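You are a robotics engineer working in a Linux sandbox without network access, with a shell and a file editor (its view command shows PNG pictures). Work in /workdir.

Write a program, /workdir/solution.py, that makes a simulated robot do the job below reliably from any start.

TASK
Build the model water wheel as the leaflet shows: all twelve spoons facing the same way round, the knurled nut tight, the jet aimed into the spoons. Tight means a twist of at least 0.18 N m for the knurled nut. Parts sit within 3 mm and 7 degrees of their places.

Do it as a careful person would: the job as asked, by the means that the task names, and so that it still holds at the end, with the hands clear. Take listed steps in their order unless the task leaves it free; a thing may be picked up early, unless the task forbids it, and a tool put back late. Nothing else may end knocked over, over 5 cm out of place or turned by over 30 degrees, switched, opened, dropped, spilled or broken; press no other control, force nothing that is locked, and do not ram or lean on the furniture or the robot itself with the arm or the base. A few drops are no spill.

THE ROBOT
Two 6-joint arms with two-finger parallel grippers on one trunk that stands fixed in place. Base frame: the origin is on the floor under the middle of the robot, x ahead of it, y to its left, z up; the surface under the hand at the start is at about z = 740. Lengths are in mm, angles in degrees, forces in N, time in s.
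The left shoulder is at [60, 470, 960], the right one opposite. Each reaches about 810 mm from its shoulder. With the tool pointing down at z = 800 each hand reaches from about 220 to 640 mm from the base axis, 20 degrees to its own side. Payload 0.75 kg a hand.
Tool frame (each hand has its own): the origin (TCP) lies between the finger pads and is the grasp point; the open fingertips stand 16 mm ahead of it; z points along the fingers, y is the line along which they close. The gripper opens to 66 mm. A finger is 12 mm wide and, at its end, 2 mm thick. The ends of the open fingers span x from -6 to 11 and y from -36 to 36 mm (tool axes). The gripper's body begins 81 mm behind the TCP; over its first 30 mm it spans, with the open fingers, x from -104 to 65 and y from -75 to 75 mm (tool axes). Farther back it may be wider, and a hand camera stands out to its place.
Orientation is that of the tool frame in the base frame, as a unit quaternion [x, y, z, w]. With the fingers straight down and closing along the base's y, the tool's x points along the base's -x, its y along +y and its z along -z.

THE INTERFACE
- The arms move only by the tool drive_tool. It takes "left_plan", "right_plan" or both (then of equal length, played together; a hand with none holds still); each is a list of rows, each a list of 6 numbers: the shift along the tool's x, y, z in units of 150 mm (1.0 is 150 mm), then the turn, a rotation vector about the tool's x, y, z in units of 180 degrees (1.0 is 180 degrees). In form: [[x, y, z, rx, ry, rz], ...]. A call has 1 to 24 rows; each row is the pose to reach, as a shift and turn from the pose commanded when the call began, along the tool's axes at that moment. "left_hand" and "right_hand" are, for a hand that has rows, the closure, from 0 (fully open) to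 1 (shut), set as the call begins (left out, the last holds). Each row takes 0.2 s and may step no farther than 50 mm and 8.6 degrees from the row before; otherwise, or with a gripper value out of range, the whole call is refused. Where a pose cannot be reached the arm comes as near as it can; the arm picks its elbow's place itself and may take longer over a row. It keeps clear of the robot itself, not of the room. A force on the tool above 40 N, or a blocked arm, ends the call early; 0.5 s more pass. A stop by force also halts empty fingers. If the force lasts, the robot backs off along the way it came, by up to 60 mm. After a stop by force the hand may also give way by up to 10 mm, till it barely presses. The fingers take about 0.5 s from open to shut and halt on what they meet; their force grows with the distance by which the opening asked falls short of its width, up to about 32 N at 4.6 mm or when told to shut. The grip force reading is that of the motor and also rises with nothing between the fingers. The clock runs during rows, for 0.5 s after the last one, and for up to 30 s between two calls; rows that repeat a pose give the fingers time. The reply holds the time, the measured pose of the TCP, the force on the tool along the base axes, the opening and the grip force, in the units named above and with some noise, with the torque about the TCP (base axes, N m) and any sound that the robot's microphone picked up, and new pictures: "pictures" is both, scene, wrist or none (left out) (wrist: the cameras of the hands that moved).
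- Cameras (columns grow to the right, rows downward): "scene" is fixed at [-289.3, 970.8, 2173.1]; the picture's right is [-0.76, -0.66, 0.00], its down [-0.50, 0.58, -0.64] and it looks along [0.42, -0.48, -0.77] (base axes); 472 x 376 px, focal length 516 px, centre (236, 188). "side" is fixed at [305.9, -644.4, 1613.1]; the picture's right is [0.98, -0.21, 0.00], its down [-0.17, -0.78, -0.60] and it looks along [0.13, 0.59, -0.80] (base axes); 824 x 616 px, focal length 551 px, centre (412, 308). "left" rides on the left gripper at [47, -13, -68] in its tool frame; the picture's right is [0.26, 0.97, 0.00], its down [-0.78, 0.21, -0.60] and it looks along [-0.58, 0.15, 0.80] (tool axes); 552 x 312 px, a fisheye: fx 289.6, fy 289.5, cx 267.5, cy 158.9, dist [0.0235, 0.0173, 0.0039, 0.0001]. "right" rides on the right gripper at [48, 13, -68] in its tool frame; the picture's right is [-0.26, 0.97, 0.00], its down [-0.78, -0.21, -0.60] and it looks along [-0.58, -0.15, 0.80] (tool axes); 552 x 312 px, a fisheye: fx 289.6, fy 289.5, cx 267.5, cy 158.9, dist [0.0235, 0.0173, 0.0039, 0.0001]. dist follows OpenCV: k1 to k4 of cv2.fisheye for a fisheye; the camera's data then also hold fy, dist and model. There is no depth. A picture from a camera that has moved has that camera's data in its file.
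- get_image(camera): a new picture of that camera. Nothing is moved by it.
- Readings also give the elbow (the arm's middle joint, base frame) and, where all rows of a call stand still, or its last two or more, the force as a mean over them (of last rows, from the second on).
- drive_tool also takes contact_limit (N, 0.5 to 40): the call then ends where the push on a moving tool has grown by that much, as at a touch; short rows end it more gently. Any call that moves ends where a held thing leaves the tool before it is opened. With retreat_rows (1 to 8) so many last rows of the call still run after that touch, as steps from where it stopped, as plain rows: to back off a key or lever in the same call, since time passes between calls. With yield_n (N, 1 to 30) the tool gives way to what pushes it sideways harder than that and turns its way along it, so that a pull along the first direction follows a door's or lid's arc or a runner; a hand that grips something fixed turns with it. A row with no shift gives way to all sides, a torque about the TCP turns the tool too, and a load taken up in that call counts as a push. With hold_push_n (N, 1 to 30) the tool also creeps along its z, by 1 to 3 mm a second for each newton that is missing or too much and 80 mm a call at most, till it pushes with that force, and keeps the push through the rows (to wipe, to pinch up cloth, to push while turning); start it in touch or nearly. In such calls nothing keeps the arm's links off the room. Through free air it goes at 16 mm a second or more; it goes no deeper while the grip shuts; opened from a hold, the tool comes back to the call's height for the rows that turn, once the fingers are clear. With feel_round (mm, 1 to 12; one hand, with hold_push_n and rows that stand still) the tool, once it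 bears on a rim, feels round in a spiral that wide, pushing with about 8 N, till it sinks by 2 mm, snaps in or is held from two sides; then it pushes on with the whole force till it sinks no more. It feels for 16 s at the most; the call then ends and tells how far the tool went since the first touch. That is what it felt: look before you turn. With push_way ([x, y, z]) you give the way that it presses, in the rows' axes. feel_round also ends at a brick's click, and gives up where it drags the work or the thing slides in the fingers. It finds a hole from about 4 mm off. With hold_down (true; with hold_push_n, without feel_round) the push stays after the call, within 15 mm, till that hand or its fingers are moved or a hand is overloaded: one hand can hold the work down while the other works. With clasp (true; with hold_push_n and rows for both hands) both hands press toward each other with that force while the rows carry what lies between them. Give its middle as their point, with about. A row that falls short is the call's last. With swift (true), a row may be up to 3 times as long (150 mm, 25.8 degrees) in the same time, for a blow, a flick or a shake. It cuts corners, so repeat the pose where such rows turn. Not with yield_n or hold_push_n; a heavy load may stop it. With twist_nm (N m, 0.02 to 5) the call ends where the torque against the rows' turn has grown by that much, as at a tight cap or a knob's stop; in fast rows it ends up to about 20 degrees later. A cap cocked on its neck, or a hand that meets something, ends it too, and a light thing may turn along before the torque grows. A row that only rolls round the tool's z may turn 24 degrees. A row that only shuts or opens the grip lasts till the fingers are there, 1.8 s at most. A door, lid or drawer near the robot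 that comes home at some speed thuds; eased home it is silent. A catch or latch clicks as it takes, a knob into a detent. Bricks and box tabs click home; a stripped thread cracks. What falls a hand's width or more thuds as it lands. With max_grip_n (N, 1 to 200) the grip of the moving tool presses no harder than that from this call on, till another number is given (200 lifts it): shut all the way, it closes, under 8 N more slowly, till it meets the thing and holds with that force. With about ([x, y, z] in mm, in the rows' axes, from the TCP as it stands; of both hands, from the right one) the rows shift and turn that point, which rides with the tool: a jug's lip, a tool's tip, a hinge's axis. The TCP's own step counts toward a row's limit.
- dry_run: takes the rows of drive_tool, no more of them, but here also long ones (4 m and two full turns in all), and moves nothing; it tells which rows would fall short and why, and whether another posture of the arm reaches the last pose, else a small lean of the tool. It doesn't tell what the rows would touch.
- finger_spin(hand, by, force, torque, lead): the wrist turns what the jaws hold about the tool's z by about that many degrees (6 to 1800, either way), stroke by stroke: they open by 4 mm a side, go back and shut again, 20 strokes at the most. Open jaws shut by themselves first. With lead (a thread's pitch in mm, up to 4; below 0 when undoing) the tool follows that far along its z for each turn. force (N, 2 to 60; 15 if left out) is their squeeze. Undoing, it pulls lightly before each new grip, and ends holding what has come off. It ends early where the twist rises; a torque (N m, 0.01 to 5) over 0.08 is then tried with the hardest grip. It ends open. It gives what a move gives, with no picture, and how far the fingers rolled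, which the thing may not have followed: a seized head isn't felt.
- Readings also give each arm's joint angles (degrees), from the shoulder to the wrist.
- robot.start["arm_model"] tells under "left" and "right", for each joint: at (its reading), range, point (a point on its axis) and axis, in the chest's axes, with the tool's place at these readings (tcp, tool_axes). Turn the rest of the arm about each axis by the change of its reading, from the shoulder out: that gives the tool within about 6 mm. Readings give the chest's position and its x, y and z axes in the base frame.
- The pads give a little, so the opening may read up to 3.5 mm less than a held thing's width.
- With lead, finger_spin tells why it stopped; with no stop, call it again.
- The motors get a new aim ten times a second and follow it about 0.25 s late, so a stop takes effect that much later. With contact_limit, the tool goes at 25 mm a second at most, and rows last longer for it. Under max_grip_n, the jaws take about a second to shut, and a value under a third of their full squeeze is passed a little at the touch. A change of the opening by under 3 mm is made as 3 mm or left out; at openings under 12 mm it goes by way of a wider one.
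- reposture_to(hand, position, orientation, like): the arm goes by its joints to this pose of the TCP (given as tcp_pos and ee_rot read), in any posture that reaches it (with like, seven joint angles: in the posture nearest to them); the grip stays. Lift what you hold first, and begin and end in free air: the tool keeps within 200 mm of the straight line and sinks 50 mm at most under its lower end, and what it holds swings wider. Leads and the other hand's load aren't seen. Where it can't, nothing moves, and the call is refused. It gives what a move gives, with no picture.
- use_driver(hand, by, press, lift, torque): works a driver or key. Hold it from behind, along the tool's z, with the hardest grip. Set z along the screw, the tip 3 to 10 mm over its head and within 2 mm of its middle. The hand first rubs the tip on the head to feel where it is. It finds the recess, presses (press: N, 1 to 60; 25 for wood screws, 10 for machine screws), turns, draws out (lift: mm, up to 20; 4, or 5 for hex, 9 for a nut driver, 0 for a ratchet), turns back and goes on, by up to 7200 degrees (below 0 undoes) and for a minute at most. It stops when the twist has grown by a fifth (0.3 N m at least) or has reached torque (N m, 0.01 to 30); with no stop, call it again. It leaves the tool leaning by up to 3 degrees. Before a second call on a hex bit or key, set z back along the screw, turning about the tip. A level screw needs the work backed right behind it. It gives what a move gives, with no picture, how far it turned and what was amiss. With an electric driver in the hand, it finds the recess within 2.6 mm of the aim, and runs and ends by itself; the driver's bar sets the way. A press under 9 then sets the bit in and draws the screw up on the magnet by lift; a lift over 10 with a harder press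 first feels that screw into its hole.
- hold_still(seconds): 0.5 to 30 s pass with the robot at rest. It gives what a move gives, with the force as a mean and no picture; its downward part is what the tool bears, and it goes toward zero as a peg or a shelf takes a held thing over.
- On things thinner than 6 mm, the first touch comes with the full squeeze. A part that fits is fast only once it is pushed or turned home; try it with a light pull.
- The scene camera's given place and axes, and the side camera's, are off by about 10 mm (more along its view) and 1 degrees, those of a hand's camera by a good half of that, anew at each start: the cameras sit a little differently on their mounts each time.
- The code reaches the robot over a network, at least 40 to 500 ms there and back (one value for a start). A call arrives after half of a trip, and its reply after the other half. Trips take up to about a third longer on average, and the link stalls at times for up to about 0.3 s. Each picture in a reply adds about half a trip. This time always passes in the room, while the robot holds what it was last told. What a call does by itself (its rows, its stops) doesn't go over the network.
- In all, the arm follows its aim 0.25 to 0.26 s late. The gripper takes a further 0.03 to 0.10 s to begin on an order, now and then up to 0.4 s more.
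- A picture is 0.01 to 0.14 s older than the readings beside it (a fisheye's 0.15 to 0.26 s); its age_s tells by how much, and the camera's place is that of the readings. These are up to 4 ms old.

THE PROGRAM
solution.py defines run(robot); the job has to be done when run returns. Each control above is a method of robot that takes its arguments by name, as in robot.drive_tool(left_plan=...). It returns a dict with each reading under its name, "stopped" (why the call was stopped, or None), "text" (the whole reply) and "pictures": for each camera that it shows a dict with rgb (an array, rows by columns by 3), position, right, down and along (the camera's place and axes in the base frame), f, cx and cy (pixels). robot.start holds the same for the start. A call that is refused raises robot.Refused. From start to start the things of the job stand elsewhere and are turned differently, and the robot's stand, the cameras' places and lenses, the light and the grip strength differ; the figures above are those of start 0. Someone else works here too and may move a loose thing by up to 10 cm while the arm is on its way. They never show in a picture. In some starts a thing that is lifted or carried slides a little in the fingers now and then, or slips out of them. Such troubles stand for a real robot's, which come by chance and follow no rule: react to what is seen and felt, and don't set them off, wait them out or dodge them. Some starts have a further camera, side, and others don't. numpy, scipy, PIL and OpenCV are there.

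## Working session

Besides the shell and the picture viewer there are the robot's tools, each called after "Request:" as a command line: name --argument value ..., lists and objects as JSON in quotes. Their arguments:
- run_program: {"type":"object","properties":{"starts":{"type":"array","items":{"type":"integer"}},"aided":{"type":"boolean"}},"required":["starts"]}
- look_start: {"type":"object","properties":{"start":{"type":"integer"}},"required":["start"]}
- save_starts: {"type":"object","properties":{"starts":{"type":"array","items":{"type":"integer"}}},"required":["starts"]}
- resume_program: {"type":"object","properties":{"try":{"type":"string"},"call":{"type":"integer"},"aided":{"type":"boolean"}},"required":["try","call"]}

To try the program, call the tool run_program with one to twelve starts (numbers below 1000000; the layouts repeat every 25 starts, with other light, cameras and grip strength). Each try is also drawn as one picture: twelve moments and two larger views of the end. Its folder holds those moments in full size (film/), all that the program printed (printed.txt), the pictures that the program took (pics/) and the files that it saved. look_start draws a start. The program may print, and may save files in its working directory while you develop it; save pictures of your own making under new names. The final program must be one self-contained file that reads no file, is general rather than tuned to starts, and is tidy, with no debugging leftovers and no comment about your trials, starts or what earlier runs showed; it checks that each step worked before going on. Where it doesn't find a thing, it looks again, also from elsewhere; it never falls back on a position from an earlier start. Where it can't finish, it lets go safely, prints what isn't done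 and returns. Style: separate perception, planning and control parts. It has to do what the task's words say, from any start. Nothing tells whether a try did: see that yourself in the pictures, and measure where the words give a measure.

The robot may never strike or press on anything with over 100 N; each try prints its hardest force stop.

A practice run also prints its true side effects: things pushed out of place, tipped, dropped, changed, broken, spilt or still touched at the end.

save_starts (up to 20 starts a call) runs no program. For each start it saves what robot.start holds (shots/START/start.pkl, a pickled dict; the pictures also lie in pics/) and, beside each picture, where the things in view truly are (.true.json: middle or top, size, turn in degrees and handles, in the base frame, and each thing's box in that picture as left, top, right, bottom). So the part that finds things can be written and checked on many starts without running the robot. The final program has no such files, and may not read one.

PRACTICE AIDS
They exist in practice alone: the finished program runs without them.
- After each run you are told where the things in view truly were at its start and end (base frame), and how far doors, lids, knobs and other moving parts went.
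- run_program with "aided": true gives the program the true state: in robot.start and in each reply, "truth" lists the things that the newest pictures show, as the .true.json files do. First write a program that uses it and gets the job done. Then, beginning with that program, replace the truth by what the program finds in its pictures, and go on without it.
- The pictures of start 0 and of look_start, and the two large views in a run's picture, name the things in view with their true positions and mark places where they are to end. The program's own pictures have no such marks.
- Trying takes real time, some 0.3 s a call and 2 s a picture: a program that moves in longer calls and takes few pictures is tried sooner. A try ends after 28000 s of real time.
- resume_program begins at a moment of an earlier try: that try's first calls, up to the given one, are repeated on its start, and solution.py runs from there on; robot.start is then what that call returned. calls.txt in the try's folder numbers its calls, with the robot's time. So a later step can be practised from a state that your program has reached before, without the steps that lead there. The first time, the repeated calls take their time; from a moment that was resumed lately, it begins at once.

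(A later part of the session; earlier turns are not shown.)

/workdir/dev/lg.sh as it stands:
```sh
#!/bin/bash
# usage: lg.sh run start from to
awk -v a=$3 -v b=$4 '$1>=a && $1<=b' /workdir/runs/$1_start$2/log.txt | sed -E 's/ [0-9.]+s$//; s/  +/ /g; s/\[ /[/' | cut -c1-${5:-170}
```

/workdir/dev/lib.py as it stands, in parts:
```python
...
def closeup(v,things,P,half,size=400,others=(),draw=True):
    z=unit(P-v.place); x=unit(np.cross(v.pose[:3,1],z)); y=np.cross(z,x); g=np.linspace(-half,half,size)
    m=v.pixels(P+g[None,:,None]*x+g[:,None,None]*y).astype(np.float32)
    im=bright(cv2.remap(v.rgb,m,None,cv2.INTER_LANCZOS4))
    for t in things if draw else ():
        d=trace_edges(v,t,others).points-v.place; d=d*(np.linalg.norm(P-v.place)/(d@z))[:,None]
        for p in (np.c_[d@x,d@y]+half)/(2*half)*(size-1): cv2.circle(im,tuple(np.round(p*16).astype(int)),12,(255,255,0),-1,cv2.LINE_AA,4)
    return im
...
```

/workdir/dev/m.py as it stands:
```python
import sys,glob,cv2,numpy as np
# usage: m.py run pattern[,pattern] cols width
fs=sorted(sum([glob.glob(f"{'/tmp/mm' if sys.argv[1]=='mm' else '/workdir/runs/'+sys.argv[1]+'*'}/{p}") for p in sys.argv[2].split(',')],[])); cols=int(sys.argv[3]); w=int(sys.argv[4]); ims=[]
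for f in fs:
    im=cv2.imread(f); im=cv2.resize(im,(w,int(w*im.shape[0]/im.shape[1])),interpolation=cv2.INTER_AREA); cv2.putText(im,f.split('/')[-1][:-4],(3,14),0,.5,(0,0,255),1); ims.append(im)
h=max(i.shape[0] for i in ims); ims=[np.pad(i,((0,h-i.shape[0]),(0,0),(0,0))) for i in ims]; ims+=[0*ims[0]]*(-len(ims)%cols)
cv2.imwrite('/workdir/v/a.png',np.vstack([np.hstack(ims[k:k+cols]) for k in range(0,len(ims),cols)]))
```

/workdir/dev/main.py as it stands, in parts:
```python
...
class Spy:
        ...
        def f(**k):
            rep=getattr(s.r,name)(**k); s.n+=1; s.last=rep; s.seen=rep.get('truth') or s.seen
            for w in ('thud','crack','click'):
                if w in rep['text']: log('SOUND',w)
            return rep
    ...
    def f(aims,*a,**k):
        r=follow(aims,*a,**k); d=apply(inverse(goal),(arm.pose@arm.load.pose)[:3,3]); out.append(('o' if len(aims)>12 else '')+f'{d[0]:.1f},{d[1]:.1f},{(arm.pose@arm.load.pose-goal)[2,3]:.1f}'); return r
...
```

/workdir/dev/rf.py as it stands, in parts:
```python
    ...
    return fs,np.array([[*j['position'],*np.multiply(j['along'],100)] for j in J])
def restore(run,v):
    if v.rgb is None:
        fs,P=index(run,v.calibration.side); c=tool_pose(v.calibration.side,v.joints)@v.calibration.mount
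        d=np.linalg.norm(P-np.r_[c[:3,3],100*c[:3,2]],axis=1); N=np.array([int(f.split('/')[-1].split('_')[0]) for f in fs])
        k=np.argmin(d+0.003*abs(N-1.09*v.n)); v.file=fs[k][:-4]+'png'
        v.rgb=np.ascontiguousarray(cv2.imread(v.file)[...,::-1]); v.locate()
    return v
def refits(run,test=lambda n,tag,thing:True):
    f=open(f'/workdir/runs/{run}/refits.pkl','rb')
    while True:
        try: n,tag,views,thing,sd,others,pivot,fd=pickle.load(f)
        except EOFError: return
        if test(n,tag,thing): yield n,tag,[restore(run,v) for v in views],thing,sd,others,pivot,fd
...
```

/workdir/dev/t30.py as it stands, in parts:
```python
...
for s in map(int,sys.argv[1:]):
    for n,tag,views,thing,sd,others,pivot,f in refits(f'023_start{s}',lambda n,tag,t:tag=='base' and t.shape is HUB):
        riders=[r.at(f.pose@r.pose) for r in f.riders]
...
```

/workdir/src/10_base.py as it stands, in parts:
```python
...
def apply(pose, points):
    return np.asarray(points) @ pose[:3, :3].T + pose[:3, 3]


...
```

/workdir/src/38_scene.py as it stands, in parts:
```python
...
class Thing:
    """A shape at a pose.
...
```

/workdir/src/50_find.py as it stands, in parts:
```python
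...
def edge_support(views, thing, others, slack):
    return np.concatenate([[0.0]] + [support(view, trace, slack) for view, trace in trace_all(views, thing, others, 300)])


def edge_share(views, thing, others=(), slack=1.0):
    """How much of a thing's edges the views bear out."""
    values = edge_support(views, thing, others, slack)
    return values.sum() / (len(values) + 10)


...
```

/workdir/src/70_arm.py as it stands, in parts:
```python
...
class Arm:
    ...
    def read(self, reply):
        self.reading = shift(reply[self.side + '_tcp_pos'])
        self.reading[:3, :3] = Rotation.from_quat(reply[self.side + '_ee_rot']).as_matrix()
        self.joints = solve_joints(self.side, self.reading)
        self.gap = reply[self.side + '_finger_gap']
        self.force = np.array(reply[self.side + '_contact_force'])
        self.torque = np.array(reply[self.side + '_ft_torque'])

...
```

```bash
cd /workdir; dev/lg.sh 023 0 268 291 | grep -v way; echo;  dev/lg.sh 023 3 136 178 | grep -v way; echo; dev/lg.sh 023 3 270 293 | grep -v way; echo; dev/lg.sh 023 16 378 403 | grep -v way
```

```text
271 held spoon r 1 m 1.02 [0.3 0.3 -0.3 -0.6 -0.1 0.2]
273 held spoon r 1 m 0.88 [0. 0. 0.2 -1.6 2. 0.2]
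273 base hub r 1 m 0.98 [-0.6 -0.5 0.1 -0. -0. 0.3]
274 held spoon r 1 m 0.91 [-0.1 -0. 0.3 -2.2 2.5 0.1]
274 base hub r 2 m 1.02 [-0.2 0. 0.2 -0. -0.1 0.1]
279 lower -2.2,0.4,17.7 -2.6,1.9,17.6 o-2.2,1.6,17.1 o-2.4,1.1,16.6 o-1.0,1.5,16.1
280 TROUBLE the spoon does not go into its place
282 held spoon r 1 m 0.88 [-0. 0.5 -0.2 -1.8 3.3 0.2]
283 held spoon r 1 m 0.84 [-0. 0.6 -0.1 -1.7 2.3 0.3]
283 base hub r 1 m 1.02 [-0.3 0.5 0.2 0. -0. 2.6]
284 held spoon r 1 m 0.92 [-0.1 0.2 0.1 -2.2 4.7 0.1]
284 base hub r 2 m 1.02 [-0.1 -0.1 -0.1 0. 0. 0. ]
289 lower 0.1,-0.4,15.8 0.8,-0.1,7.7 0.6,-0.1,2.4 -0.0,0.2,1.8 o-0.0,0.0,1.5
291 sits spoon r 1 m 0.98 [0.2 -0.1 -0.1 0. 1.5 0.4]
291 sits spoon r 1 m 0.69 [0.4 -0.3 0.5 -0.3 -0.5 -1.1]
291 STEP 10 fit spoon 7
291 chose spoon [636.1 449.9 754.4]
291 turn_wheel -120

137 loose spoon l 3 m 1.02 [0.1 0. 0. 1.1 0.3 -0. ]
139 reach [0.1 -0.2 0.3 0.1 0. -0.2]
140 shut l gap 4.90 of 6.10
141 held spoon l 1 m 0.96 [0.1 0. -0.6 -0.1 3.5 0.9]
142 held spoon l 1 m 0.85 [0. 0.1 1.3 3.8 2.8 0.4]
142 base hub l 1 m 0.96 [-0.1 0.3 -0.2 -0. 0. -0.1]
143 held spoon l 1 m 0.86 [-0.1 0.4 2. 3.8 1.7 0.5]
143 base hub l 2 m 0.90 [-0.4 -0.8 0. 0. 0. -0.4]
150 lower 0.3,0.5,13.9 -0.3,0.1,7.9 0.1,-0.1,5.8 -0.4,-0.4,4.5 o-0.3,-0.3,2.6 o-0.1,-1.0,2.2 o-0.4,-0.9,2.0
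151 TROUBLE the spoon does not go into its place
153 held spoon l 1 m 0.82 [-0.1 0.3 2.4 3.9 3.3 0.1]
154 held spoon l 1 m 0.78 [-0.2 0.1 2.1 4. 4.3 0.3]
154 base hub l 1 m 0.96 [0.5 0.3 -0. -0. 0. -2.8]
155 held spoon l 1 m 0.84 [-0.1 0. 1.9 4. 4.8 0.1]
155 base hub l 2 m 1.01 [-0. 0.1 -0.1 -0. 0.1 0.1]
163 lower -0.3,0.5,16.2 -0.2,0.4,9.7 -0.8,-0.5,6.5 o-0.4,-0.3,4.6 -0.6,-0.5,3.0 o-0.7,-0.4,2.3 o-0.8,-1.1,2.1 o-0.9,-0.1,2.3
164 TROUBLE the spoon does not go into its place
166 held spoon l 1 m 0.88 [-0.2 0. 2.2 3.9 5.5 0.3]
167 held spoon l 1 m 0.79 [0. -0.1 0.5 2.9 5.8 -0.2]
167 base hub l 1 m 0.95 [-0.2 -0.2 0.2 -0. 0. 0.2]
168 held spoon l 1 m 0.80 [0. -0.2 0.4 2.2 5.8 -0.1]
168 base hub l 2 m 1.00 [-0. 0.2 0.2 -0. -0. 0. ]
172 lower -0.3,0.5,14.3 -0.4,0.5,7.8 0.0,1.3,3.1 -0.4,-0.2,1.2
174 sits spoon l 1 m 0.95 [-0.4 -0.5 0.4 0.9 2.8 0.3]
174 sits spoon l 1 m 0.87 [-0.4 -0.2 1.4 1.2 -0.9 -0.2]
174 STEP 6 fit spoon 3
174 chose spoon [374.4 239.1 764.5]
178 loose spoon l 2 m 1.03 [0. -0.1 0.7 0.5 -0.4 0.5]

270 held spoon l 1 m 0.81 [0.2 0.6 1.2 3.7 3.8 0.2]
270 base hub l 1 m 0.85 [-1. 0.2 0.1 -0. 0. -0.8]
271 held spoon l 1 m 0.83 [0.1 0.8 2.6 3.9 1.3 0.4]
271 base hub l 2 m 0.92 [-0. 0.1 -0.1 -0.1 0. -0.1]
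280 lower -0.7,-1.4,19.0 -1.0,-2.9,18.0 o-0.9,-2.5,17.5 o-0.1,-0.7,8.1 -0.4,-0.0,4.6 -0.8,-1.2,2.9 o-0.7,0.1,2.1 o-0.4,-1.3,2.0 o-0.4,-1.4,1.8
281 TROUBLE the spoon does not go into its place
283 held spoon l 1 m 0.78 [0.1 0.3 1.4 2. 5.4 0.2]
284 held spoon l 1 m 0.82 [0.2 0.2 1.3 2.7 5.6 -0.1]
284 base hub l 1 m 0.78 [0.3 -0.7 -0.2 -0. 0. -2.3]
285 held spoon l 1 m 0.85 [0.1 0.3 1.2 3.5 5.6 -0.1]
285 base hub l 2 m 0.91 [-0.2 0.1 0.1 -0.1 0.1 -0.1]
290 lower -0.6,0.1,14.2 -0.3,0.6,8.5 -0.3,0.3,4.1 -0.5,-0.8,2.1 o-0.2,-1.1,0.6
292 sits spoon l 1 m 1.00 [1.9 -0.3 -0.2 0.3 2.7 -1.2]
292 sits spoon l 1 m 0.86 [1.8 -0.2 0.6 -0.3 -1.6 1. ]
292 STEP 10 fit spoon 7
292 chose spoon [485.9 418.6 746.1]

380 held spoon r 1 m 0.97 [-0.8 -0.4 1.9 0.2 -2.4 0. ]
381 held spoon r 1 m 0.92 [0.1 0.4 1.5 -0.8 -3.4 0.4]
381 base hub r 1 m 1.00 [-0.9 -0. -0.4 0. -0.1 1.3]
382 held spoon r 1 m 0.89 [-0.1 0.1 1. -0.7 -2.7 0.2]
382 base hub r 2 m 0.94 [0.4 0.2 -0.3 -0. -0.1 -0.4]
388 lower 1.8,0.3,14.5 -0.5,-0.6,11.3 -2.4,0.5,10.7 o-3.1,1.6,10.1 o-2.9,1.0,9.9 o-2.0,1.0,9.6
389 TROUBLE the spoon does not go into its place
391 held spoon r 1 m 0.90 [0.1 0.4 1.2 -1.1 -1.6 0.5]
392 held spoon r 1 m 0.94 [0.1 0.4 1.5 -1.1 -1.7 0.6]
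392 base hub r 1 m 0.98 [0.3 0.2 0.2 -0. -0. 0.6]
393 held spoon r 1 m 0.92 [0.1 0.4 1.4 -1.7 -1.8 0.6]
393 base hub r 2 m 0.96 [-0.3 -0.3 -0.1 -0. -0. 0.2]
397 lower 0.6,-1.8,15.2 -0.4,0.7,10.9 -0.4,0.0,5.1 0.0,-0.1,-1.8
399 sits spoon r 1 m 0.80 [0.3 0.4 0. -0.9 -0.4 -0.8]
399 sits spoon r 1 m 0.87 [0.2 0.5 -0.3 1.3 -0. -0.9]
402 base hub r 2 m 0.88 [-0.1 -0.4 -0.1 0. -0.5 -1. ]
402 sits spoon r 2 m 0.81 [1.1 0.8 -2.2 -1.2 2.8 2.6]
402 sits spoon r 2 m 0.96 [0.9 0.7 -1.8 -0.1 -1.6 -1.5]
402 loose spoon r 2 m 0.85 [1.2 1. -2.4 0.2 4.7 2. ]
402 TROUBLE the spoon is not in its place
402 chose spoon [411.5 -136.4 794.4]
402 turn_wheel 120
```

```bash
cd /workdir; dev/lg.sh 023 16 205 380 | grep -v -E "base hub|reach" | cut -c1-100; python3 dev/m.py 023_start16 'o0228_held*,o0237_held*,o0256_held*,o0282_held*,o0393_held*,o0399*' 2 800
```

```text
206 shut l gap 4.80 of 6.10
207 held spoon l 1 m 0.94 [-0.3 0.1 0.2 1.1 -0.5 0.4]
207 way from_hand 1.8 L:F-x32l-15cr
209 held spoon l 1 m 0.96 [0.5 -0.4 -1.1 0.1 2.1 1. ]
210 held spoon l 1 m 0.89 [0.2 -0.2 0.5 -0.3 0.2 0.9]
215 lower -0.3,0.3,16.0 0.3,-0.4,7.6 0.2,-0.9,4.7 -0.4,0.2,1.9 o-0.2,1.3,0.8
217 sits spoon l 1 m 1.04 [-0.3 -1. -0.7 1.2 1.2 -0.1]
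217 sits spoon l 1 m 0.85 [-0.5 -0.9 -0.2 1.5 -0.4 0.2]
217 STEP 8 fit spoon 5
217 way from_table 6.6 L:E+x9l0cb > R:F-x31l-15cr
217 chose spoon [412.1 244.3 756.3]
220 loose spoon l 2 m 0.90 [0. 0.5 -0.7 -4.6 -0.3 -2.7]
220 way from_table 7.5 L:E+x9l0cb > R:F-x31l-15cr
222 loose spoon l 3 m 0.91 [-0.4 -0.4 0.2 -3.1 0.1 0.5]
225 shut l gap 14.40 of 13.80
226 held spoon l 1 m 0.80 [-0.1 -0.2 -2. 0.3 -0.4 4.6]
226 way from_hand 5.7 L:E+x9l5cb > R:F-x31l-15cr
228 held spoon l 1 m 0.99 [1.7 3.4 3. -0.2 0.3 -4.6]
228 TROUBLE the spoon has slid in the hand
230 held spoon l 1 m 1.02 [0.3 0.7 0.7 -0.1 -0.1 -0.7]
230 way from_hand 5.7 L:E+x7l-5cb > R:F-x31l-15cr
232 held spoon l 1 m 0.96 [-0.2 0.6 0.5 0.2 -0.1 0.1]
234 pass_over spoon r 1 m 0.84 [-0.9 -2.5 -2.2 -2.3 1.1 2.4]
234 pass_over spoon r 1 m 0.71 [-1.1 -1. -0.9 3.9 1.7 0.3]
234 way from_hand 5.8 L:E-x7l-4cb > R:F-x31l-15cr
237 held spoon l 1 m 0.95 [-2.6 -2.1 -3.3 0. 1.1 -6.9]
237 TROUBLE the spoon has slid in the hand
239 held spoon l 1 m 0.92 [-0.7 -0.5 -0.5 0.3 -0.1 -1.6]
239 way from_hand 5.7 L:E-x8l4cb > R:F-x31l-15cr
241 held spoon l 1 m 0.92 [-1.3 -0. -0.6 -0.5 -0. -0.5]
243 pass_over spoon r 1 m 0.90 [0.7 -0.4 -0.1 -4.8 -0.4 -0.9]
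243 pass_over spoon r 1 m 1.09 [1. -0.1 -0.1 -5.4 0.6 -0.5]
243 way from_hand 5.7 L:E+x9l3cb > R:F-x31l-15cr
246 held spoon l 1 m 0.98 [-0.3 0.1 -0.5 0.6 0.6 1.9]
248 pass_over spoon r 1 m 1.02 [2.6 0.1 2.6 1.5 1.2 -3. ]
248 pass_over spoon r 1 m 0.99 [1.9 0.3 1.4 -5.3 0.2 -3. ]
248 way from_hand 5.7 L:E-x9l5cb > R:F-x31l-15cr
251 held spoon l 1 m 0.91 [0.8 0.4 -0.1 -0.6 0.6 0.8]
253 pass_over spoon r 1 m 0.87 [-0.5 0.1 0.3 -2.8 -0.2 -0.4]
253 pass_over spoon r 1 m 1.00 [0.6 0.2 -0.1 -3.8 0.5 -1.6]
253 way from_hand 5.7 L:E+x9l4cb > R:F-x31l-15cr
256 held spoon l 1 m 1.01 [2.1 4. 2.6 0.9 1.3 -7.1]
256 TROUBLE the spoon has slid in the hand
256 put_down
269 way from_table 6.4 L:E+x9l0cb > R:F-x31l-15cr
269 chose spoon [492.4 460.2 747.1]
274 loose spoon l 2 m 0.94 [1.5 -2. -0.9 1.9 -0.1 -3.9]
274 way from_table 6.8 L:E+x9l0cb > R:F-x31l-15cr
276 loose spoon l 3 m 0.94 [-0.7 -0.1 -0.6 3.7 0.7 -0.8]
279 shut l gap 14.40 of 13.80
280 held spoon l 1 m 0.79 [-0.9 -0.9 -2.4 0.1 -1.4 3.8]
280 way from_hand 5.7 L:E+x10l4cb > R:F-x31l-15cr
282 held spoon l 1 m 1.01 [1.8 3.7 3.9 -0.3 -0.6 -5.1]
282 TROUBLE the spoon has slid in the hand
284 held spoon l 1 m 1.01 [0.5 1.1 1.1 -0.1 -0.2 -1.5]
284 way from_hand 5.7 L:E+x7l-7cb > R:F-x31l-15cr
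286 held spoon l 1 m 1.01 [-0.1 1. 0.8 0.1 -0.2 -0. ]
288 pass_over spoon r 1 m 0.96 [1.3 -3.9 -1.9 -1.2 -0. 4.8]
288 pass_over spoon r 1 m 0.64 [1.1 -0.8 -0.6 -0.1 0.4 2.6]
290 pass_over spoon r 2 m 1.02 [-0.1 0. -0.1 1.2 0.8 0.3]
293 shut r gap 5.00 of 6.10
298 held spoon r 1 m 0.99 [-0.4 -0.3 0.7 -1.1 0.4 0.2]
298 way from_hand 0.8 R:F-x31l-15cr
299 held spoon r 1 m 0.89 [0.1 0.1 0.9 -0.8 3.1 -0.5]
300 held spoon r 1 m 0.96 [0.1 0.1 1.1 0. 4. -0.9]
304 lower -0.7,0.5,16.9 -0.6,0.3,9.4 -0.7,-0.1,5.8 -0.6,-0.4,1.3
306 sits spoon r 1 m 0.98 [-0.7 2. -0.1 -5.7 1.5 -0.4]
306 sits spoon r 1 m 0.87 [-0.7 2.1 0.1 -5.8 -1.3 0.8]
306 STEP 9 fit spoon 6
306 way from_table 7.0 L:E+x9l0cb > R:F-x31l-15cr
306 chose spoon [323.5 429.3 745.7]
311 loose spoon l 2 m 1.01 [-0.5 -0.5 -0.8 4. 0.4 -2.2]
311 way from_table 7.9 L:E+x9l0cb > R:F-x31l-15cr
314 loose spoon l 3 m 1.02 [-0.2 -0.1 0.1 1.7 0.2 -0. ]
317 shut l gap 14.40 of 13.80
318 held spoon l 1 m 0.95 [0.9 0.4 2.3 -0.1 -1.4 3.2]
318 way from_hand 5.7 L:E+x10l3cb > R:F-x31l-15cr
320 held spoon l 1 m 0.95 [2.8 4.3 4.5 -0.9 -0.3 -2.6]
320 TROUBLE the spoon has slid in the hand
322 held spoon l 1 m 1.02 [0.3 1. 0.9 -0.4 -0.1 -1. ]
322 way from_hand 5.7 L:E+x7l-4cb > R:F-x31l-15cr
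324 held spoon l 1 m 1.02 [0.1 0.9 0.9 -0.1 -0.2 -0.6]
326 pass_over spoon r 1 m 0.85 [-2.9 -2.1 -2.9 -2.2 -0.1 6.7]
326 pass_over spoon r 1 m 0.67 [1.4 -2.3 -2.3 1.7 -0.5 1.4]
328 pass_over spoon r 2 m 1.03 [4. -2.9 0.4 1.5 0.2 -0.2]
331 shut r gap 5.00 of 6.10
336 held spoon r 1 m 1.01 [-0.7 -0.5 1. -0.5 1.3 -0.1]
336 way from_hand 0.8 R:F-x31l-14cr
339 held spoon r 1 m 0.85 [0.1 -0.3 2.3 -1.1 4.1 -0.7]
340 held spoon r 1 m 0.85 [0.1 -0.2 2.3 -0.8 4.1 -0.8]
344 lower -0.7,0.7,16.9 -0.1,0.3,9.7 -0.4,0.5,3.9 -0.2,1.6,1.1
346 sits spoon r 1 m 1.01 [0.9 0.5 -0. -3.6 1.3 1.6]
346 sits spoon r 1 m 0.94 [0.8 0.5 -0. -3.7 -1.4 -1.5]
346 STEP 10 fit spoon 7
346 way from_table 7.3 L:E+x14l0cb > R:F-x31l-15cr
346 chose spoon [390. 425. 745.4]
350 loose spoon l 2 m 0.96 [-0.9 -0.6 -0.4 -2.3 1. 2.7]
350 way from_table 7.1 L:E+x14l0cb > R:F-x31l-15cr
354 loose spoon l 3 m 0.96 [-0.4 -0.2 -0.1 -0.7 -0.8 -0.8]
357 shut l gap 14.20 of 13.80
358 held spoon l 1 m 0.85 [-0.6 0.1 -1.4 -1.6 -0.5 2.7]
358 way from_hand 6.0 L:E+x14l3cb > R:F-x31l-15cr
360 held spoon l 1 m 0.97 [-0.8 -0.9 -0.2 -0.9 -0.8 2.4]
362 pass_over spoon r 1 m 0.63 [1.9 1.9 2. -4.5 0.8 3. ]
362 pass_over spoon r 1 m 0.67 [2.8 0.6 1.9 -0.4 -1.3 -2.7]
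362 way from_hand 5.9 L:E-x14l2cb > R:F-x31l-15cr
365 held spoon l 1 m 0.85 [-0.8 -0.3 -0.8 -0.7 0.6 -1.7]
367 pass_over spoon r 1 m 0.70 [3. 2. 1.5 -1.6 -0.1 -2.1]
367 pass_over spoon r 1 m 0.61 [2.5 1.9 1.5 -3.1 0.1 3. ]
369 pass_over spoon r 2 m 0.78 [0.3 -0.3 -1. -4.2 -0.2 5.5]
374 shut r gap 5.20 of 6.10
380 held spoon r 1 m 0.97 [-0.8 -0.4 1.9 0.2 -2.4 0. ]
380 way from_hand 1.0 R:F-x31l-17cr
```

View /workdir/v/a.png

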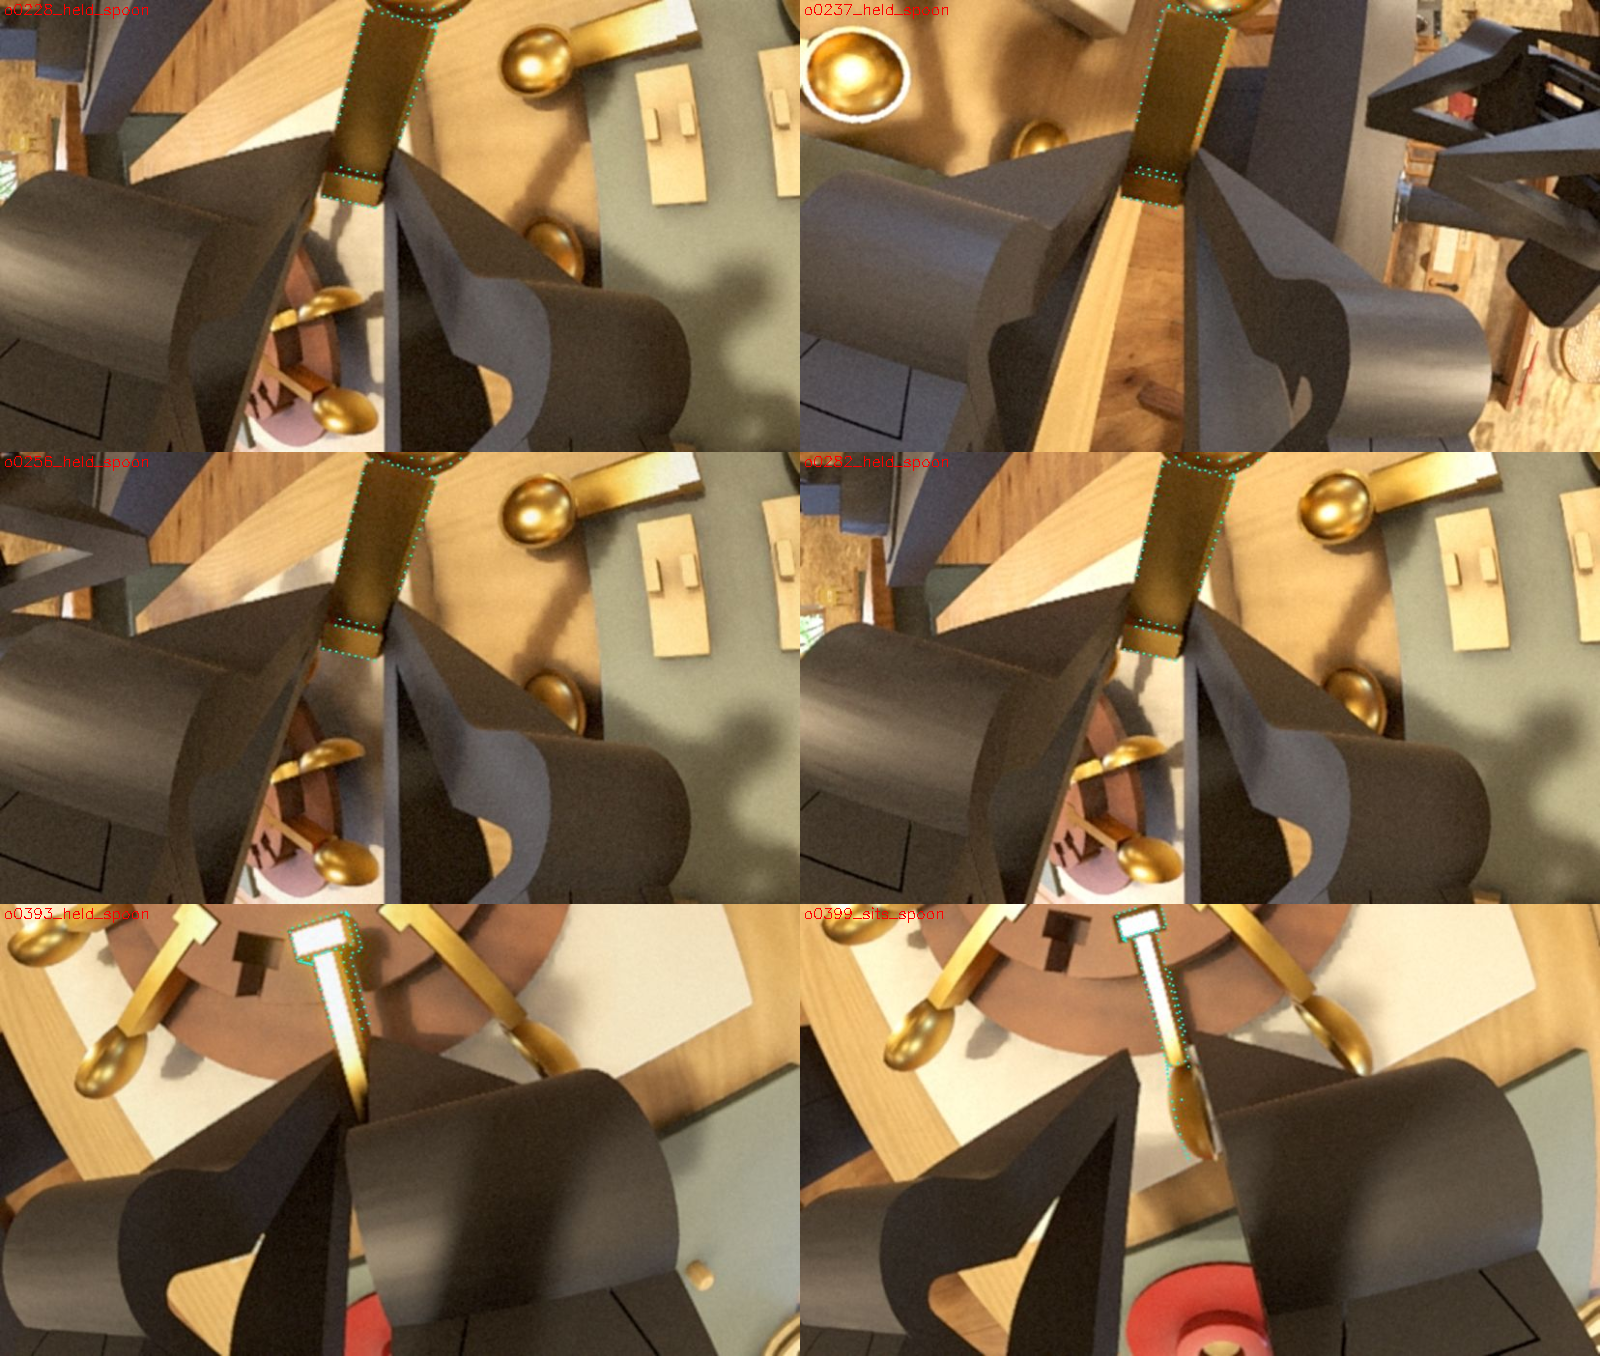

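```bash
cd /workdir; python3 - <<'E'
import re
s=open('dev/rf.py').read()
s=s.replace("""        k=np.argmin(d+0.003*abs(N-1.09*v.n)); v.file""","""        k=np.argmin(d+0.02*abs(N-np.interp(v.n,*clock(run)))); v.file""")
s=s.replace("def restore(run,v):","""@cache
def clock(run):
    fs=sorted(glob.glob(f'/workdir/runs/{run}/pics/*.json'),key=lambda f:int(f.split('/')[-1].split('_')[0])); N=[int(f.split('/')[-1].split('_')[0]) for f in fs]
    n=max(int(f.split('/')[-1][1:5]) for f in glob.glob(f'/workdir/runs/{run}/o*.jpg')); return [0,n],[0,max(N)]
def restore(run,v):""")
open('dev/rf.py','w').write(s)
E
ls runs/023_start16/pics | sort -n | sed -n '1,6p;100,106p'; ls runs/023_start16/pics | sort -n | tail -3; head -c 600 runs/023_start16/calls.txt; echo; grep -c . runs/023_start16/calls.txt; sed -n '228,238p' runs/023_start16/calls.txt | cut -c1-150; cat runs/023_start16/pics/$(ls runs/023_start16/pics | grep json | sed -n 60p)
```

```text
000_left.json
000_left.png
000_right.json
000_right.png
000_scene.json
000_scene.png
098_right.png
100_right.json
100_right.png
102_right.json
102_right.png
116_right.json
116_right.png
1357_left.png
1358_left.json
1358_left.png
1 0.9 s reposture_to
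2 5.8 s drive_tool
3 6.8 s reposture_to
4 10.1 s drive_tool
5 13.3 s drive_tool
6 16.1 s drive_tool
7 18.8 s drive_tool
8 22.1 s drive_tool
9 25.5 s drive_tool
10 28.6 s drive_tool
11 32.2 s drive_tool
12 36.7 s drive_tool
13 39.8 s drive_tool
14 42.9 s drive_tool
15 45.7 s drive_tool
16 50.3 s drive_tool
17 53.0 s drive_tool
18 56.2 s drive_tool
19 59.9 s drive_tool
20 63.6 s drive_tool
21 68.6 s drive_tool
22 73.4 s drive_tool
23 77.4 s drive_tool
24 81.9 s drive_tool
25 84.9 s drive_tool
26 87.7 s drive_tool
27 90.4 s drive_tool
28 93.7 s drive_tool
29 96.9 s drive_tool
1282
228 711.9 s drive_tool
229 713.3 s hold_still
230 713.5 s get_image
231 714.9 s drive_tool
232 717.3 s drive_tool
233 721.2 s drive_tool
234 724.9 s drive_tool
235 726.3 s drive_tool
236 730.3 s drive_tool
237 734.1 s drive_tool
238 735.5 s hold_still
{"position": [435.1, -128.6, 893.1], "right": [-0.9983, 0.0005, 0.0593], "down": [0.0508, 0.5245, 0.8499], "along": [-0.0306, 0.8514, -0.5236], "f": 289.6, "cx": 267.5, "cy": 158.9, "fy": 289.5, "dist": [0.0235, 0.0173, 0.0039, 0.0001], "model": "fisheye", "age_s": 0.187}
```

```bash
cd /workdir; sed -n 95,237p src/20_shapes.py
```

```text
    sections = np.array(sections, float)
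    loops = [np.array([(a, c, z), (b, c, z), (b, d, z), (a, d, z)]) for z, a, b, c, d in sections]
    rows = []
    for index, (upper, lower) in enumerate(zip(loops, loops[1:])):
        along = np.roll(upper, -1, 0) - upper
        normals = unit(cross(lower - upper, along))
        for k in range(4):
            rows.append(edge_row(spaced(upper[k], lower[k], spacing), unit(lower[k] - upper[k]), normals[k],
                                 normals[k - 1]))
            if index == 0:
                rows.append(edge_row(spaced(upper[k], upper[k] + along[k], spacing / 2), unit(along[k]), normals[k], UP))

    def inside(points):
        a, b, c, d = (np.interp(-points[:, 2], -sections[:, 0], bound) for bound in sections.T[1:])
        x, y, z = points.T
        return (x >= a) & (x <= b) & (y >= c) & (y <= d) & (z <= sections[0, 0]) & (z >= sections[-1, 0])
    return Solid(rows, inside)


def rectangle(length, width, x=0.0, y=0.0):
    return [(x + a * length / 2, y + b * width / 2) for a, b in ((-1, -1), (1, -1), (1, 1), (-1, 1))]


def circle(radius, count=24):
    angles = np.linspace(0, 2 * np.pi, count, endpoint=False)
    return radius * np.c_[np.cos(angles), np.sin(angles)]


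def block(length, width, low, high, x=0.0, y=0.0, spacing=2.5):
    return prism([rectangle(length, width, x, y)], low, high, spacing)


def tube(inner, outer, low, high, spacing=2.5):
    return lathe([(inner, low), (outer, low), (outer, high), (inner, high)], spacing)


def depths_in(grid, most):
    """For each cell of a grid, how many cells away the nearest one is that is not set, up to a most."""
    flat = np.array([cv2.distanceTransform(np.uint8(layer), cv2.DIST_L2, cv2.DIST_MASK_PRECISE) for layer in grid])
    across = -np.square(np.arange(-most, most + 1.0))[:, None, None]
    return np.sqrt(ndimage.grey_erosion(np.square(np.minimum(flat, most)), structure=across))


class Shape:
    """A rigid thing made of solids: its edges, and the space that it fills."""

    def __init__(self, name, solids, cell=1.0, mass=0.0):
        self.name, self.solids, self.cell, self.mass = name, solids, cell, mass
        self.points, self.tangents, self.first, self.second = (
            np.concatenate([getattr(solid, name) for solid in solids]).astype(np.float32)
            for name in ('points', 'tangents', 'first', 'second'))
        self.sharp = self.tangents.any(1)
        self.low, self.high = self.points.min(0) - 2 * cell, self.points.max(0) + 2 * cell
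        self.centre = (self.low + self.high) / 2
        self.radius = float(np.linalg.norm(self.points - self.centre, axis=1).max())

    @cached_property
    def filled(self):
        grid = np.zeros(np.ceil((self.high - self.low) / self.cell).astype(int), bool)
        for solid in self.solids:
            first = ((solid.points.min(0) - self.low) / self.cell - 1).astype(int)
            last = np.minimum(((solid.points.max(0) - self.low) / self.cell + 2).astype(int), grid.shape)
            part = grid[tuple(slice(a, b) for a, b in zip(first, last))]
            cells = np.indices(part.shape[1:]).reshape(2, -1).T
            for index, layer in enumerate(part):
                points = (np.c_[np.full(len(cells), index), cells] + first + 0.5) * self.cell + self.low
                layer |= solid.inside(points).reshape(layer.shape)
        return grid

    @cached_property
    def skin(self):
        """Points that cover the surface."""
        cells = np.argwhere(self.filled & ~ndimage.binary_erosion(self.filled))
        _, kept = np.unique((cells * self.cell // 3).astype(int) @ [1 << 20, 1 << 10, 1], return_index=True)
        return np.r_[(cells[kept] + 0.5) * self.cell + self.low, self.points[self.sharp]].astype(np.float32)

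    @cached_property
    def outline(self):
        """Fewer points of the surface, a few hundred, with the outermost among them."""
        points = self.skin[np.argsort(-np.linalg.norm(self.skin - self.centre, axis=1))]
        return points[np.unique((points // (self.radius / 9)).astype(int) @ [1 << 20, 1 << 10, 1], return_index=True)[1]]

    @cached_property
    def corners(self):
        """The outermost points in some directions."""
        ways = np.array(list(itertools.product((-1, 0, 1), repeat=3))) + 0.01
        return self.points[np.unique((self.points @ ways.T).argmax(0))]

    @cached_property
    def inner(self):
        """Some points spread through the inside."""
        cells = np.argwhere(self.filled)
        return (cells[np.random.default_rng(0).integers(len(cells), size=200)] + 0.5) * self.cell + self.low

    @cached_property
    def field(self):
        """The distance to the surface (below zero inside), on a grid that reaches beyond the shape."""
        margin = int(np.ceil(FIELD_REACH / self.cell))
        grid = np.pad(self.filled, margin)
        return np.where(grid, 0.5 - depths_in(grid, margin + 1), depths_in(~grid, margin + 1) - 0.5) * self.cell

    def distances(self, points):
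        """How far points are from the surface; FIELD_REACH at the most."""
        cells = (points - self.low) / self.cell + np.ceil(FIELD_REACH / self.cell) - 0.5
        near = ((cells > 0) & (cells < np.array(self.field.shape) - 1)).all(-1)
        out = np.full(near.shape, FIELD_REACH)
        out[near] = np.minimum(ndimage.map_coordinates(self.field, cells[near].T, order=1), FIELD_REACH)
        return out

    def holds(self, points):
        cells = ((points - self.low) / self.cell).astype(np.int32)
        np.clip(cells, 0, np.array(self.filled.shape) - 1, out=cells)
        return self.filled[cells[..., 0], cells[..., 1], cells[..., 2]]

    def hides(self, points, eye):
        """Which points are behind the shape as seen from the eye (all in the shape's frame)."""
        way = unit(eye - points).astype(np.float32)
        with np.errstate(divide='ignore', invalid='ignore'):
            a, b = (self.low - points) / way, (self.high - points) / way
        enter, leave = np.maximum(np.minimum(a, b).max(1), 1.2), np.maximum(a, b).min(1)
        hidden = np.zeros(len(points), bool)
        rays = np.flatnonzero(leave > enter)
        if len(rays):
            lengths = (leave - enter)[rays]
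            steps = np.linspace(0, 1, int(np.clip(lengths.max() / 2, 3, 32)), dtype=np.float32) ** 1.4
            along = enter[rays, None] + lengths[:, None] * steps
            hidden[rays] = self.holds(points[rays, None] + way[rays, None] * along[..., None]).any(1)
        return hidden

    def edges(self, eye, most=None):
        """The edge points seen from the eye (in the shape's frame): their numbers, and the way across the edge."""
        sight = unit(eye.astype(np.float32) - self.points)
        first, second = dot(self.first, sight), dot(self.second, sight)
        ids = np.flatnonzero((first * second < 0) | (self.sharp & (first > 0) & (second > 0)))
        if most and len(ids) > 1.5 * most:
            ids = ids[np.linspace(0, len(ids) - 1, int(1.5 * most)).astype(int)]
        sight, middle = sight[ids], self.first[ids] + self.second[ids]
        across = np.where(self.sharp[ids, None], cross(self.tangents[ids], sight),
                          middle - dot(middle, sight)[:, None] * sight)
        across *= np.where(dot(across, middle) < 0, -1, 1)[:, None]
        clear = self.first[ids] * (first[ids, None] > -0.1) + self.second[ids] * (second[ids, None] > -0.1)
        seen = (dot(across, across) > 0.05) & ~self.hides(self.points[ids] + 0.9 * self.cell * clear, eye)
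        return ids[seen], unit(across[seen])
```

```bash
cd /workdir; df -h /workdir | tail -1; cat > dev/t31.py <<'E'
from rf import *
ims=[]
for a in sys.argv[1:]:
    s,c=map(int,a.split('/'))
    L=list(refits(f'023_start{s}',lambda n,tag,t:n==c and t.shape is SPOON and tag in('pass_over','sits')))[:2]
    v=L[0][2][-1]; P=apply(L[0][7].pose,[45,0,0])
    ims.append(closeup(v,[],P,42,330))
    for r in L:
        f=r[7]; im=closeup(v,[f],P,42,330); cv2.putText(im,f'{a} {f.merit:.2f} {edge_share([v],Thing(BOWL,f.pose)):.2f} n{len(edge_support([v],Thing(BOWL,f.pose),(),1))}',(3,16),0,.55,(0,0,255),2); ims.append(im)
while len(ims)%6: ims.append(0*ims[0])
cv2.imwrite('v/a.png',np.vstack([np.hstack(ims[k:k+6]) for k in range(0,len(ims),6)]))
E
export OMP_NUM_THREADS=1 OPENBLAS_NUM_THREADS=1; python3 dev/t31.py 16/234 16/243 16/248 16/253 16/362 16/367 0/212 0/217
```

```text
/dev/vda        252G  5.3G   76G   7% /
```

View /workdir/v/a.png

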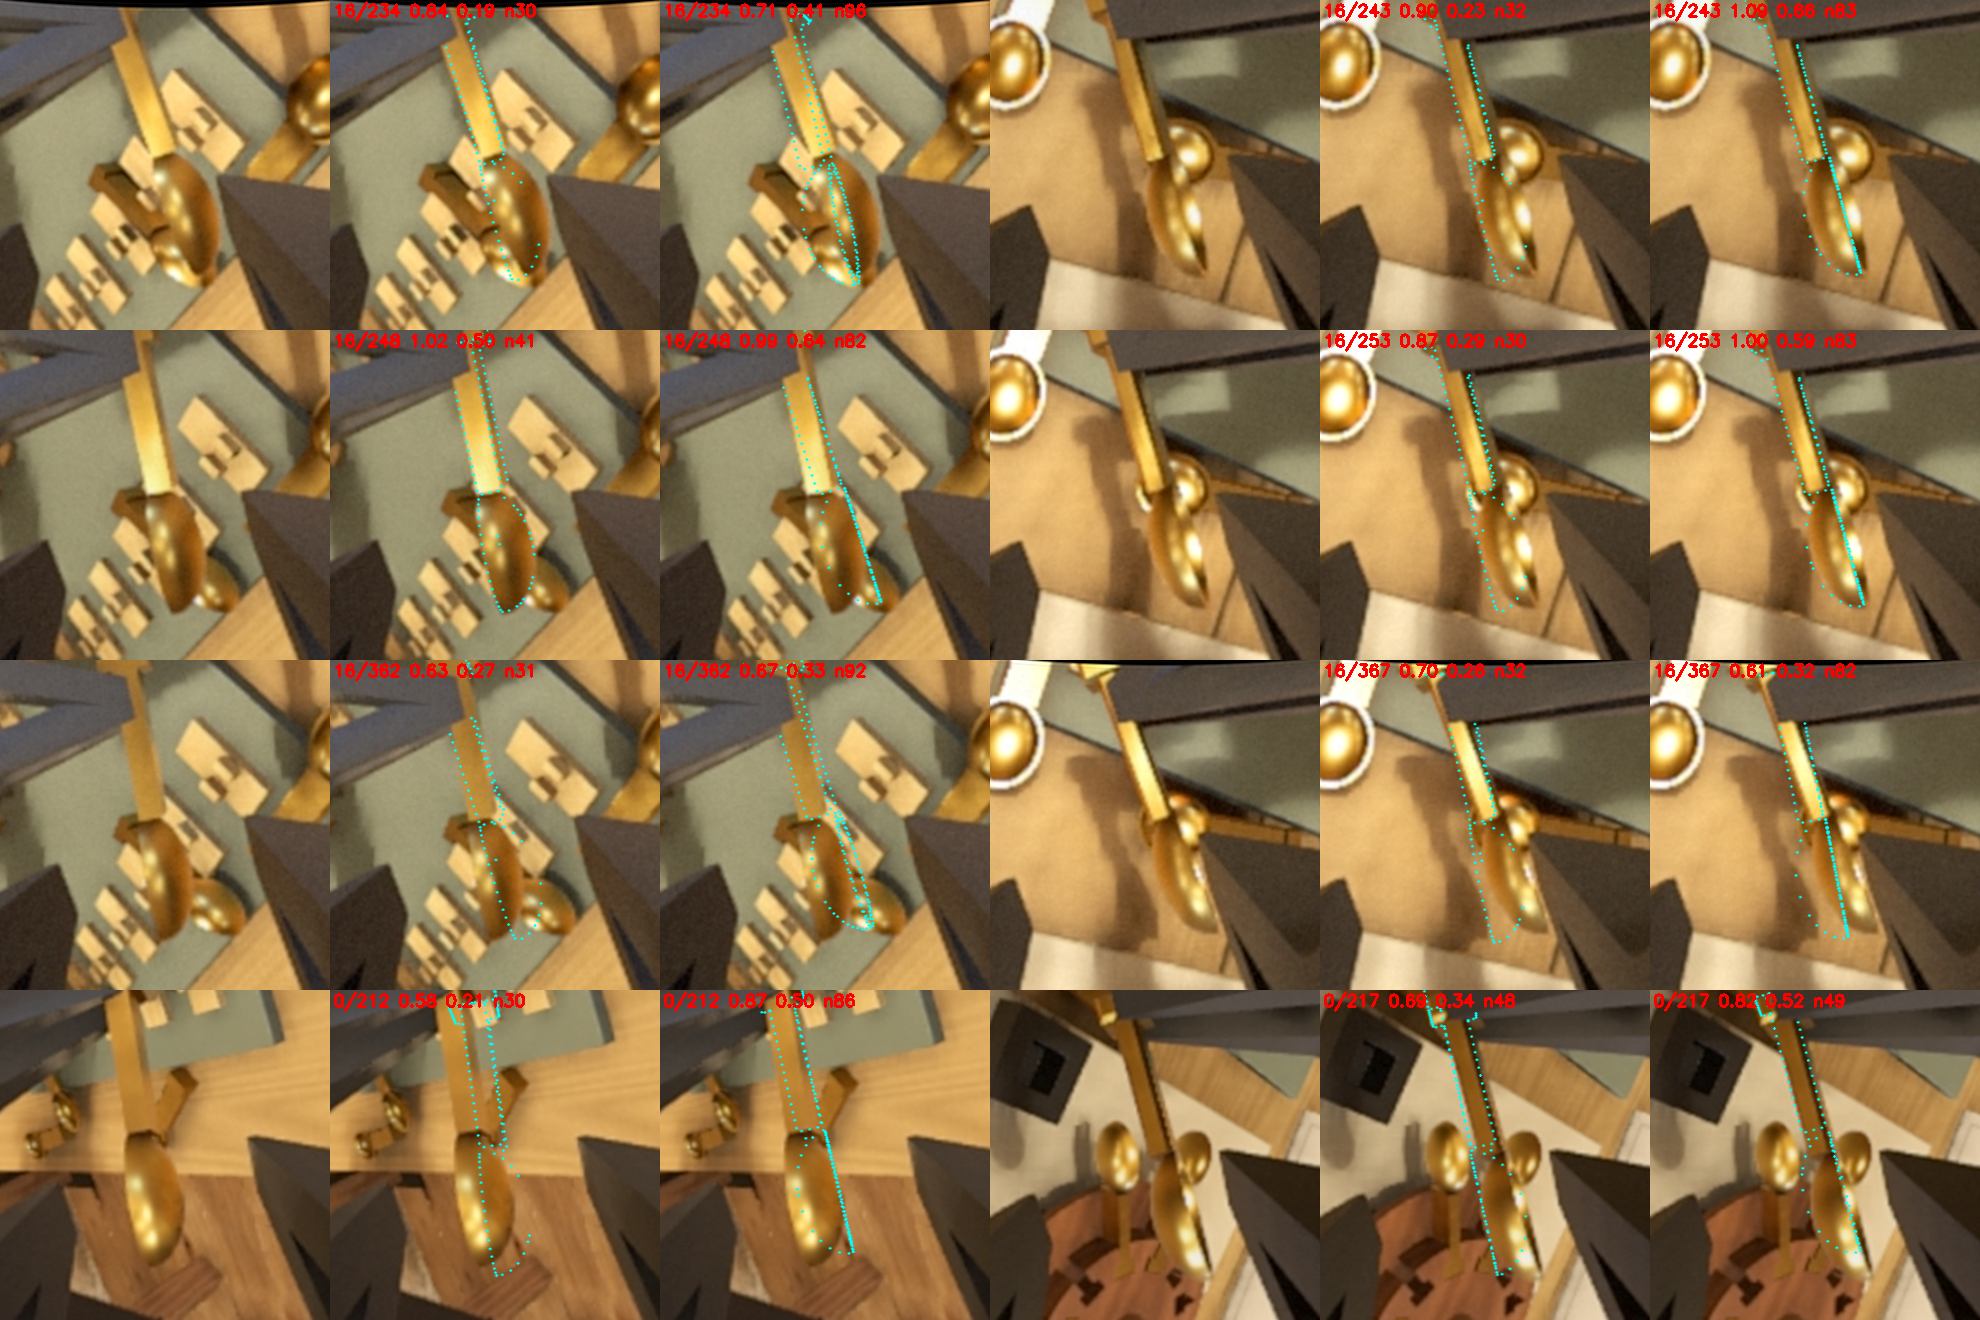

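```bash
cd /workdir; sed -n 1,92p src/20_shapes.py
```

```text
# ----------------------------------------------------------------------------------------------------------------
# Shapes
# ----------------------------------------------------------------------------------------------------------------

FIELD_REACH = 15.0


class Solid:
    """A body given by a test for inner points and by points on its edges.

    An edge point has a tangent (zero on a smooth surface) and the normals on its two sides.
    """

    def __init__(self, rows, inside):
        self.points, self.tangents, self.first, self.second = (np.concatenate(part) for part in zip(*rows))
        self.inside = inside

    def placed(self, pose):
        """The solid after a move, which may also stretch it."""
        back = np.linalg.inv(pose)
        row = (apply(pose, self.points), unit(self.tangents @ pose[:3, :3].T),
               unit(self.first @ back[:3, :3]), unit(self.second @ back[:3, :3]))
        return Solid([row], lambda points: self.inside(apply(back, points)))


def area_test(loops):
    """A test for points of the plane inside the first loop and outside the others."""
    low = loops[0].min(0) - 1
    size = np.ceil((loops[0].max(0) + 1 - low) * 4).astype(int)
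    area = np.zeros(size[::-1], np.uint8)
    cv2.fillPoly(area, [np.round((loop - low) * 64).astype(np.int32) for loop in loops], 1, shift=4)

    def test(a, b):
        cols = np.clip(np.round((a - low[0]) * 4).astype(int), 0, size[0] - 1)
        rows = np.clip(np.round((b - low[1]) * 4).astype(int), 0, size[1] - 1)
        return area[rows, cols] > 0
    return test


def sides_of(loop, hole=False):
    """For each side of a plane loop: its ends, its outward normal, the normal before it, and if it starts sharp."""
    after = np.roll(loop, -1, 0)
    counter_clockwise = (loop[:, 0] * after[:, 1] - loop[:, 1] * after[:, 0]).sum() > 0
    normals = unit((after - loop)[:, ::-1] * [1, -1]) * (1 if counter_clockwise != hole else -1)
    before = np.roll(normals, 1, 0)
    return zip(loop, after, normals, before, dot(normals, before) < 0.93)


def spaced(a, b, spacing):
    count = max(1, int(round(np.linalg.norm(np.subtract(b, a)) / spacing)))
    return np.asarray(a, float) + np.outer((np.arange(count) + 0.5) / count, np.subtract(b, a))


def edge_row(points, tangent, first, second):
    return tuple(np.broadcast_to(np.asarray(part, float), points.shape) for part in (points, tangent, first, second))


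def prism(loops, low, high, spacing=2.5):
    """An outline with holes, drawn out along z."""
    loops = [np.array(loop, float) for loop in loops]
    rows = []
    for index, loop in enumerate(loops):
        for a, b, normal, before, sharp in sides_of(loop, index > 0):
            for z, cap in ((low, -UP), (high, UP)):
                rows.append(edge_row(spaced([*a, z], [*b, z], spacing), unit([*(b - a), 0]), [*normal, 0], cap))
            rows.append(edge_row(spaced([*a, low], [*a, high], spacing), UP * sharp, [*normal, 0], [*before, 0]))
    test = area_test(loops)
    return Solid(rows, lambda p: test(p[:, 0], p[:, 1]) & (p[:, 2] >= low) & (p[:, 2] <= high))


def lathe(profile, spacing=2.5):
    """A closed profile (radius, height) turned about z."""
    profile = np.array(profile, float)
    rows = []

    def ring(vector, angles):
        return np.c_[vector[0] * np.cos(angles), vector[0] * np.sin(angles), np.full(len(angles), vector[1])]

    for a, b, normal, before, sharp in sides_of(profile):
        if a[0] > 0:
            angles = np.linspace(0, 2 * np.pi, max(8, int(round(2 * np.pi * a[0] / spacing))), endpoint=False)
            rows.append((ring(a, angles), ring([sharp, 0], angles + np.pi / 2), ring(normal, angles),
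                         ring(before, angles)))
        if abs(normal[0]) > 0.3 and a[0] + b[0] > 0 and np.linalg.norm(b - a) > 1.2:
            angles = np.linspace(0, 2 * np.pi, 36, endpoint=False)
            for point in spaced(a, b, spacing):
                rows.append((ring(point, angles), np.zeros((36, 3)), ring(normal, angles - np.pi / 36),
                             ring(normal, angles + np.pi / 36)))
    test = area_test([profile])
    return Solid(rows, lambda p: test(np.hypot(p[:, 0], p[:, 1]), p[:, 2]))
```

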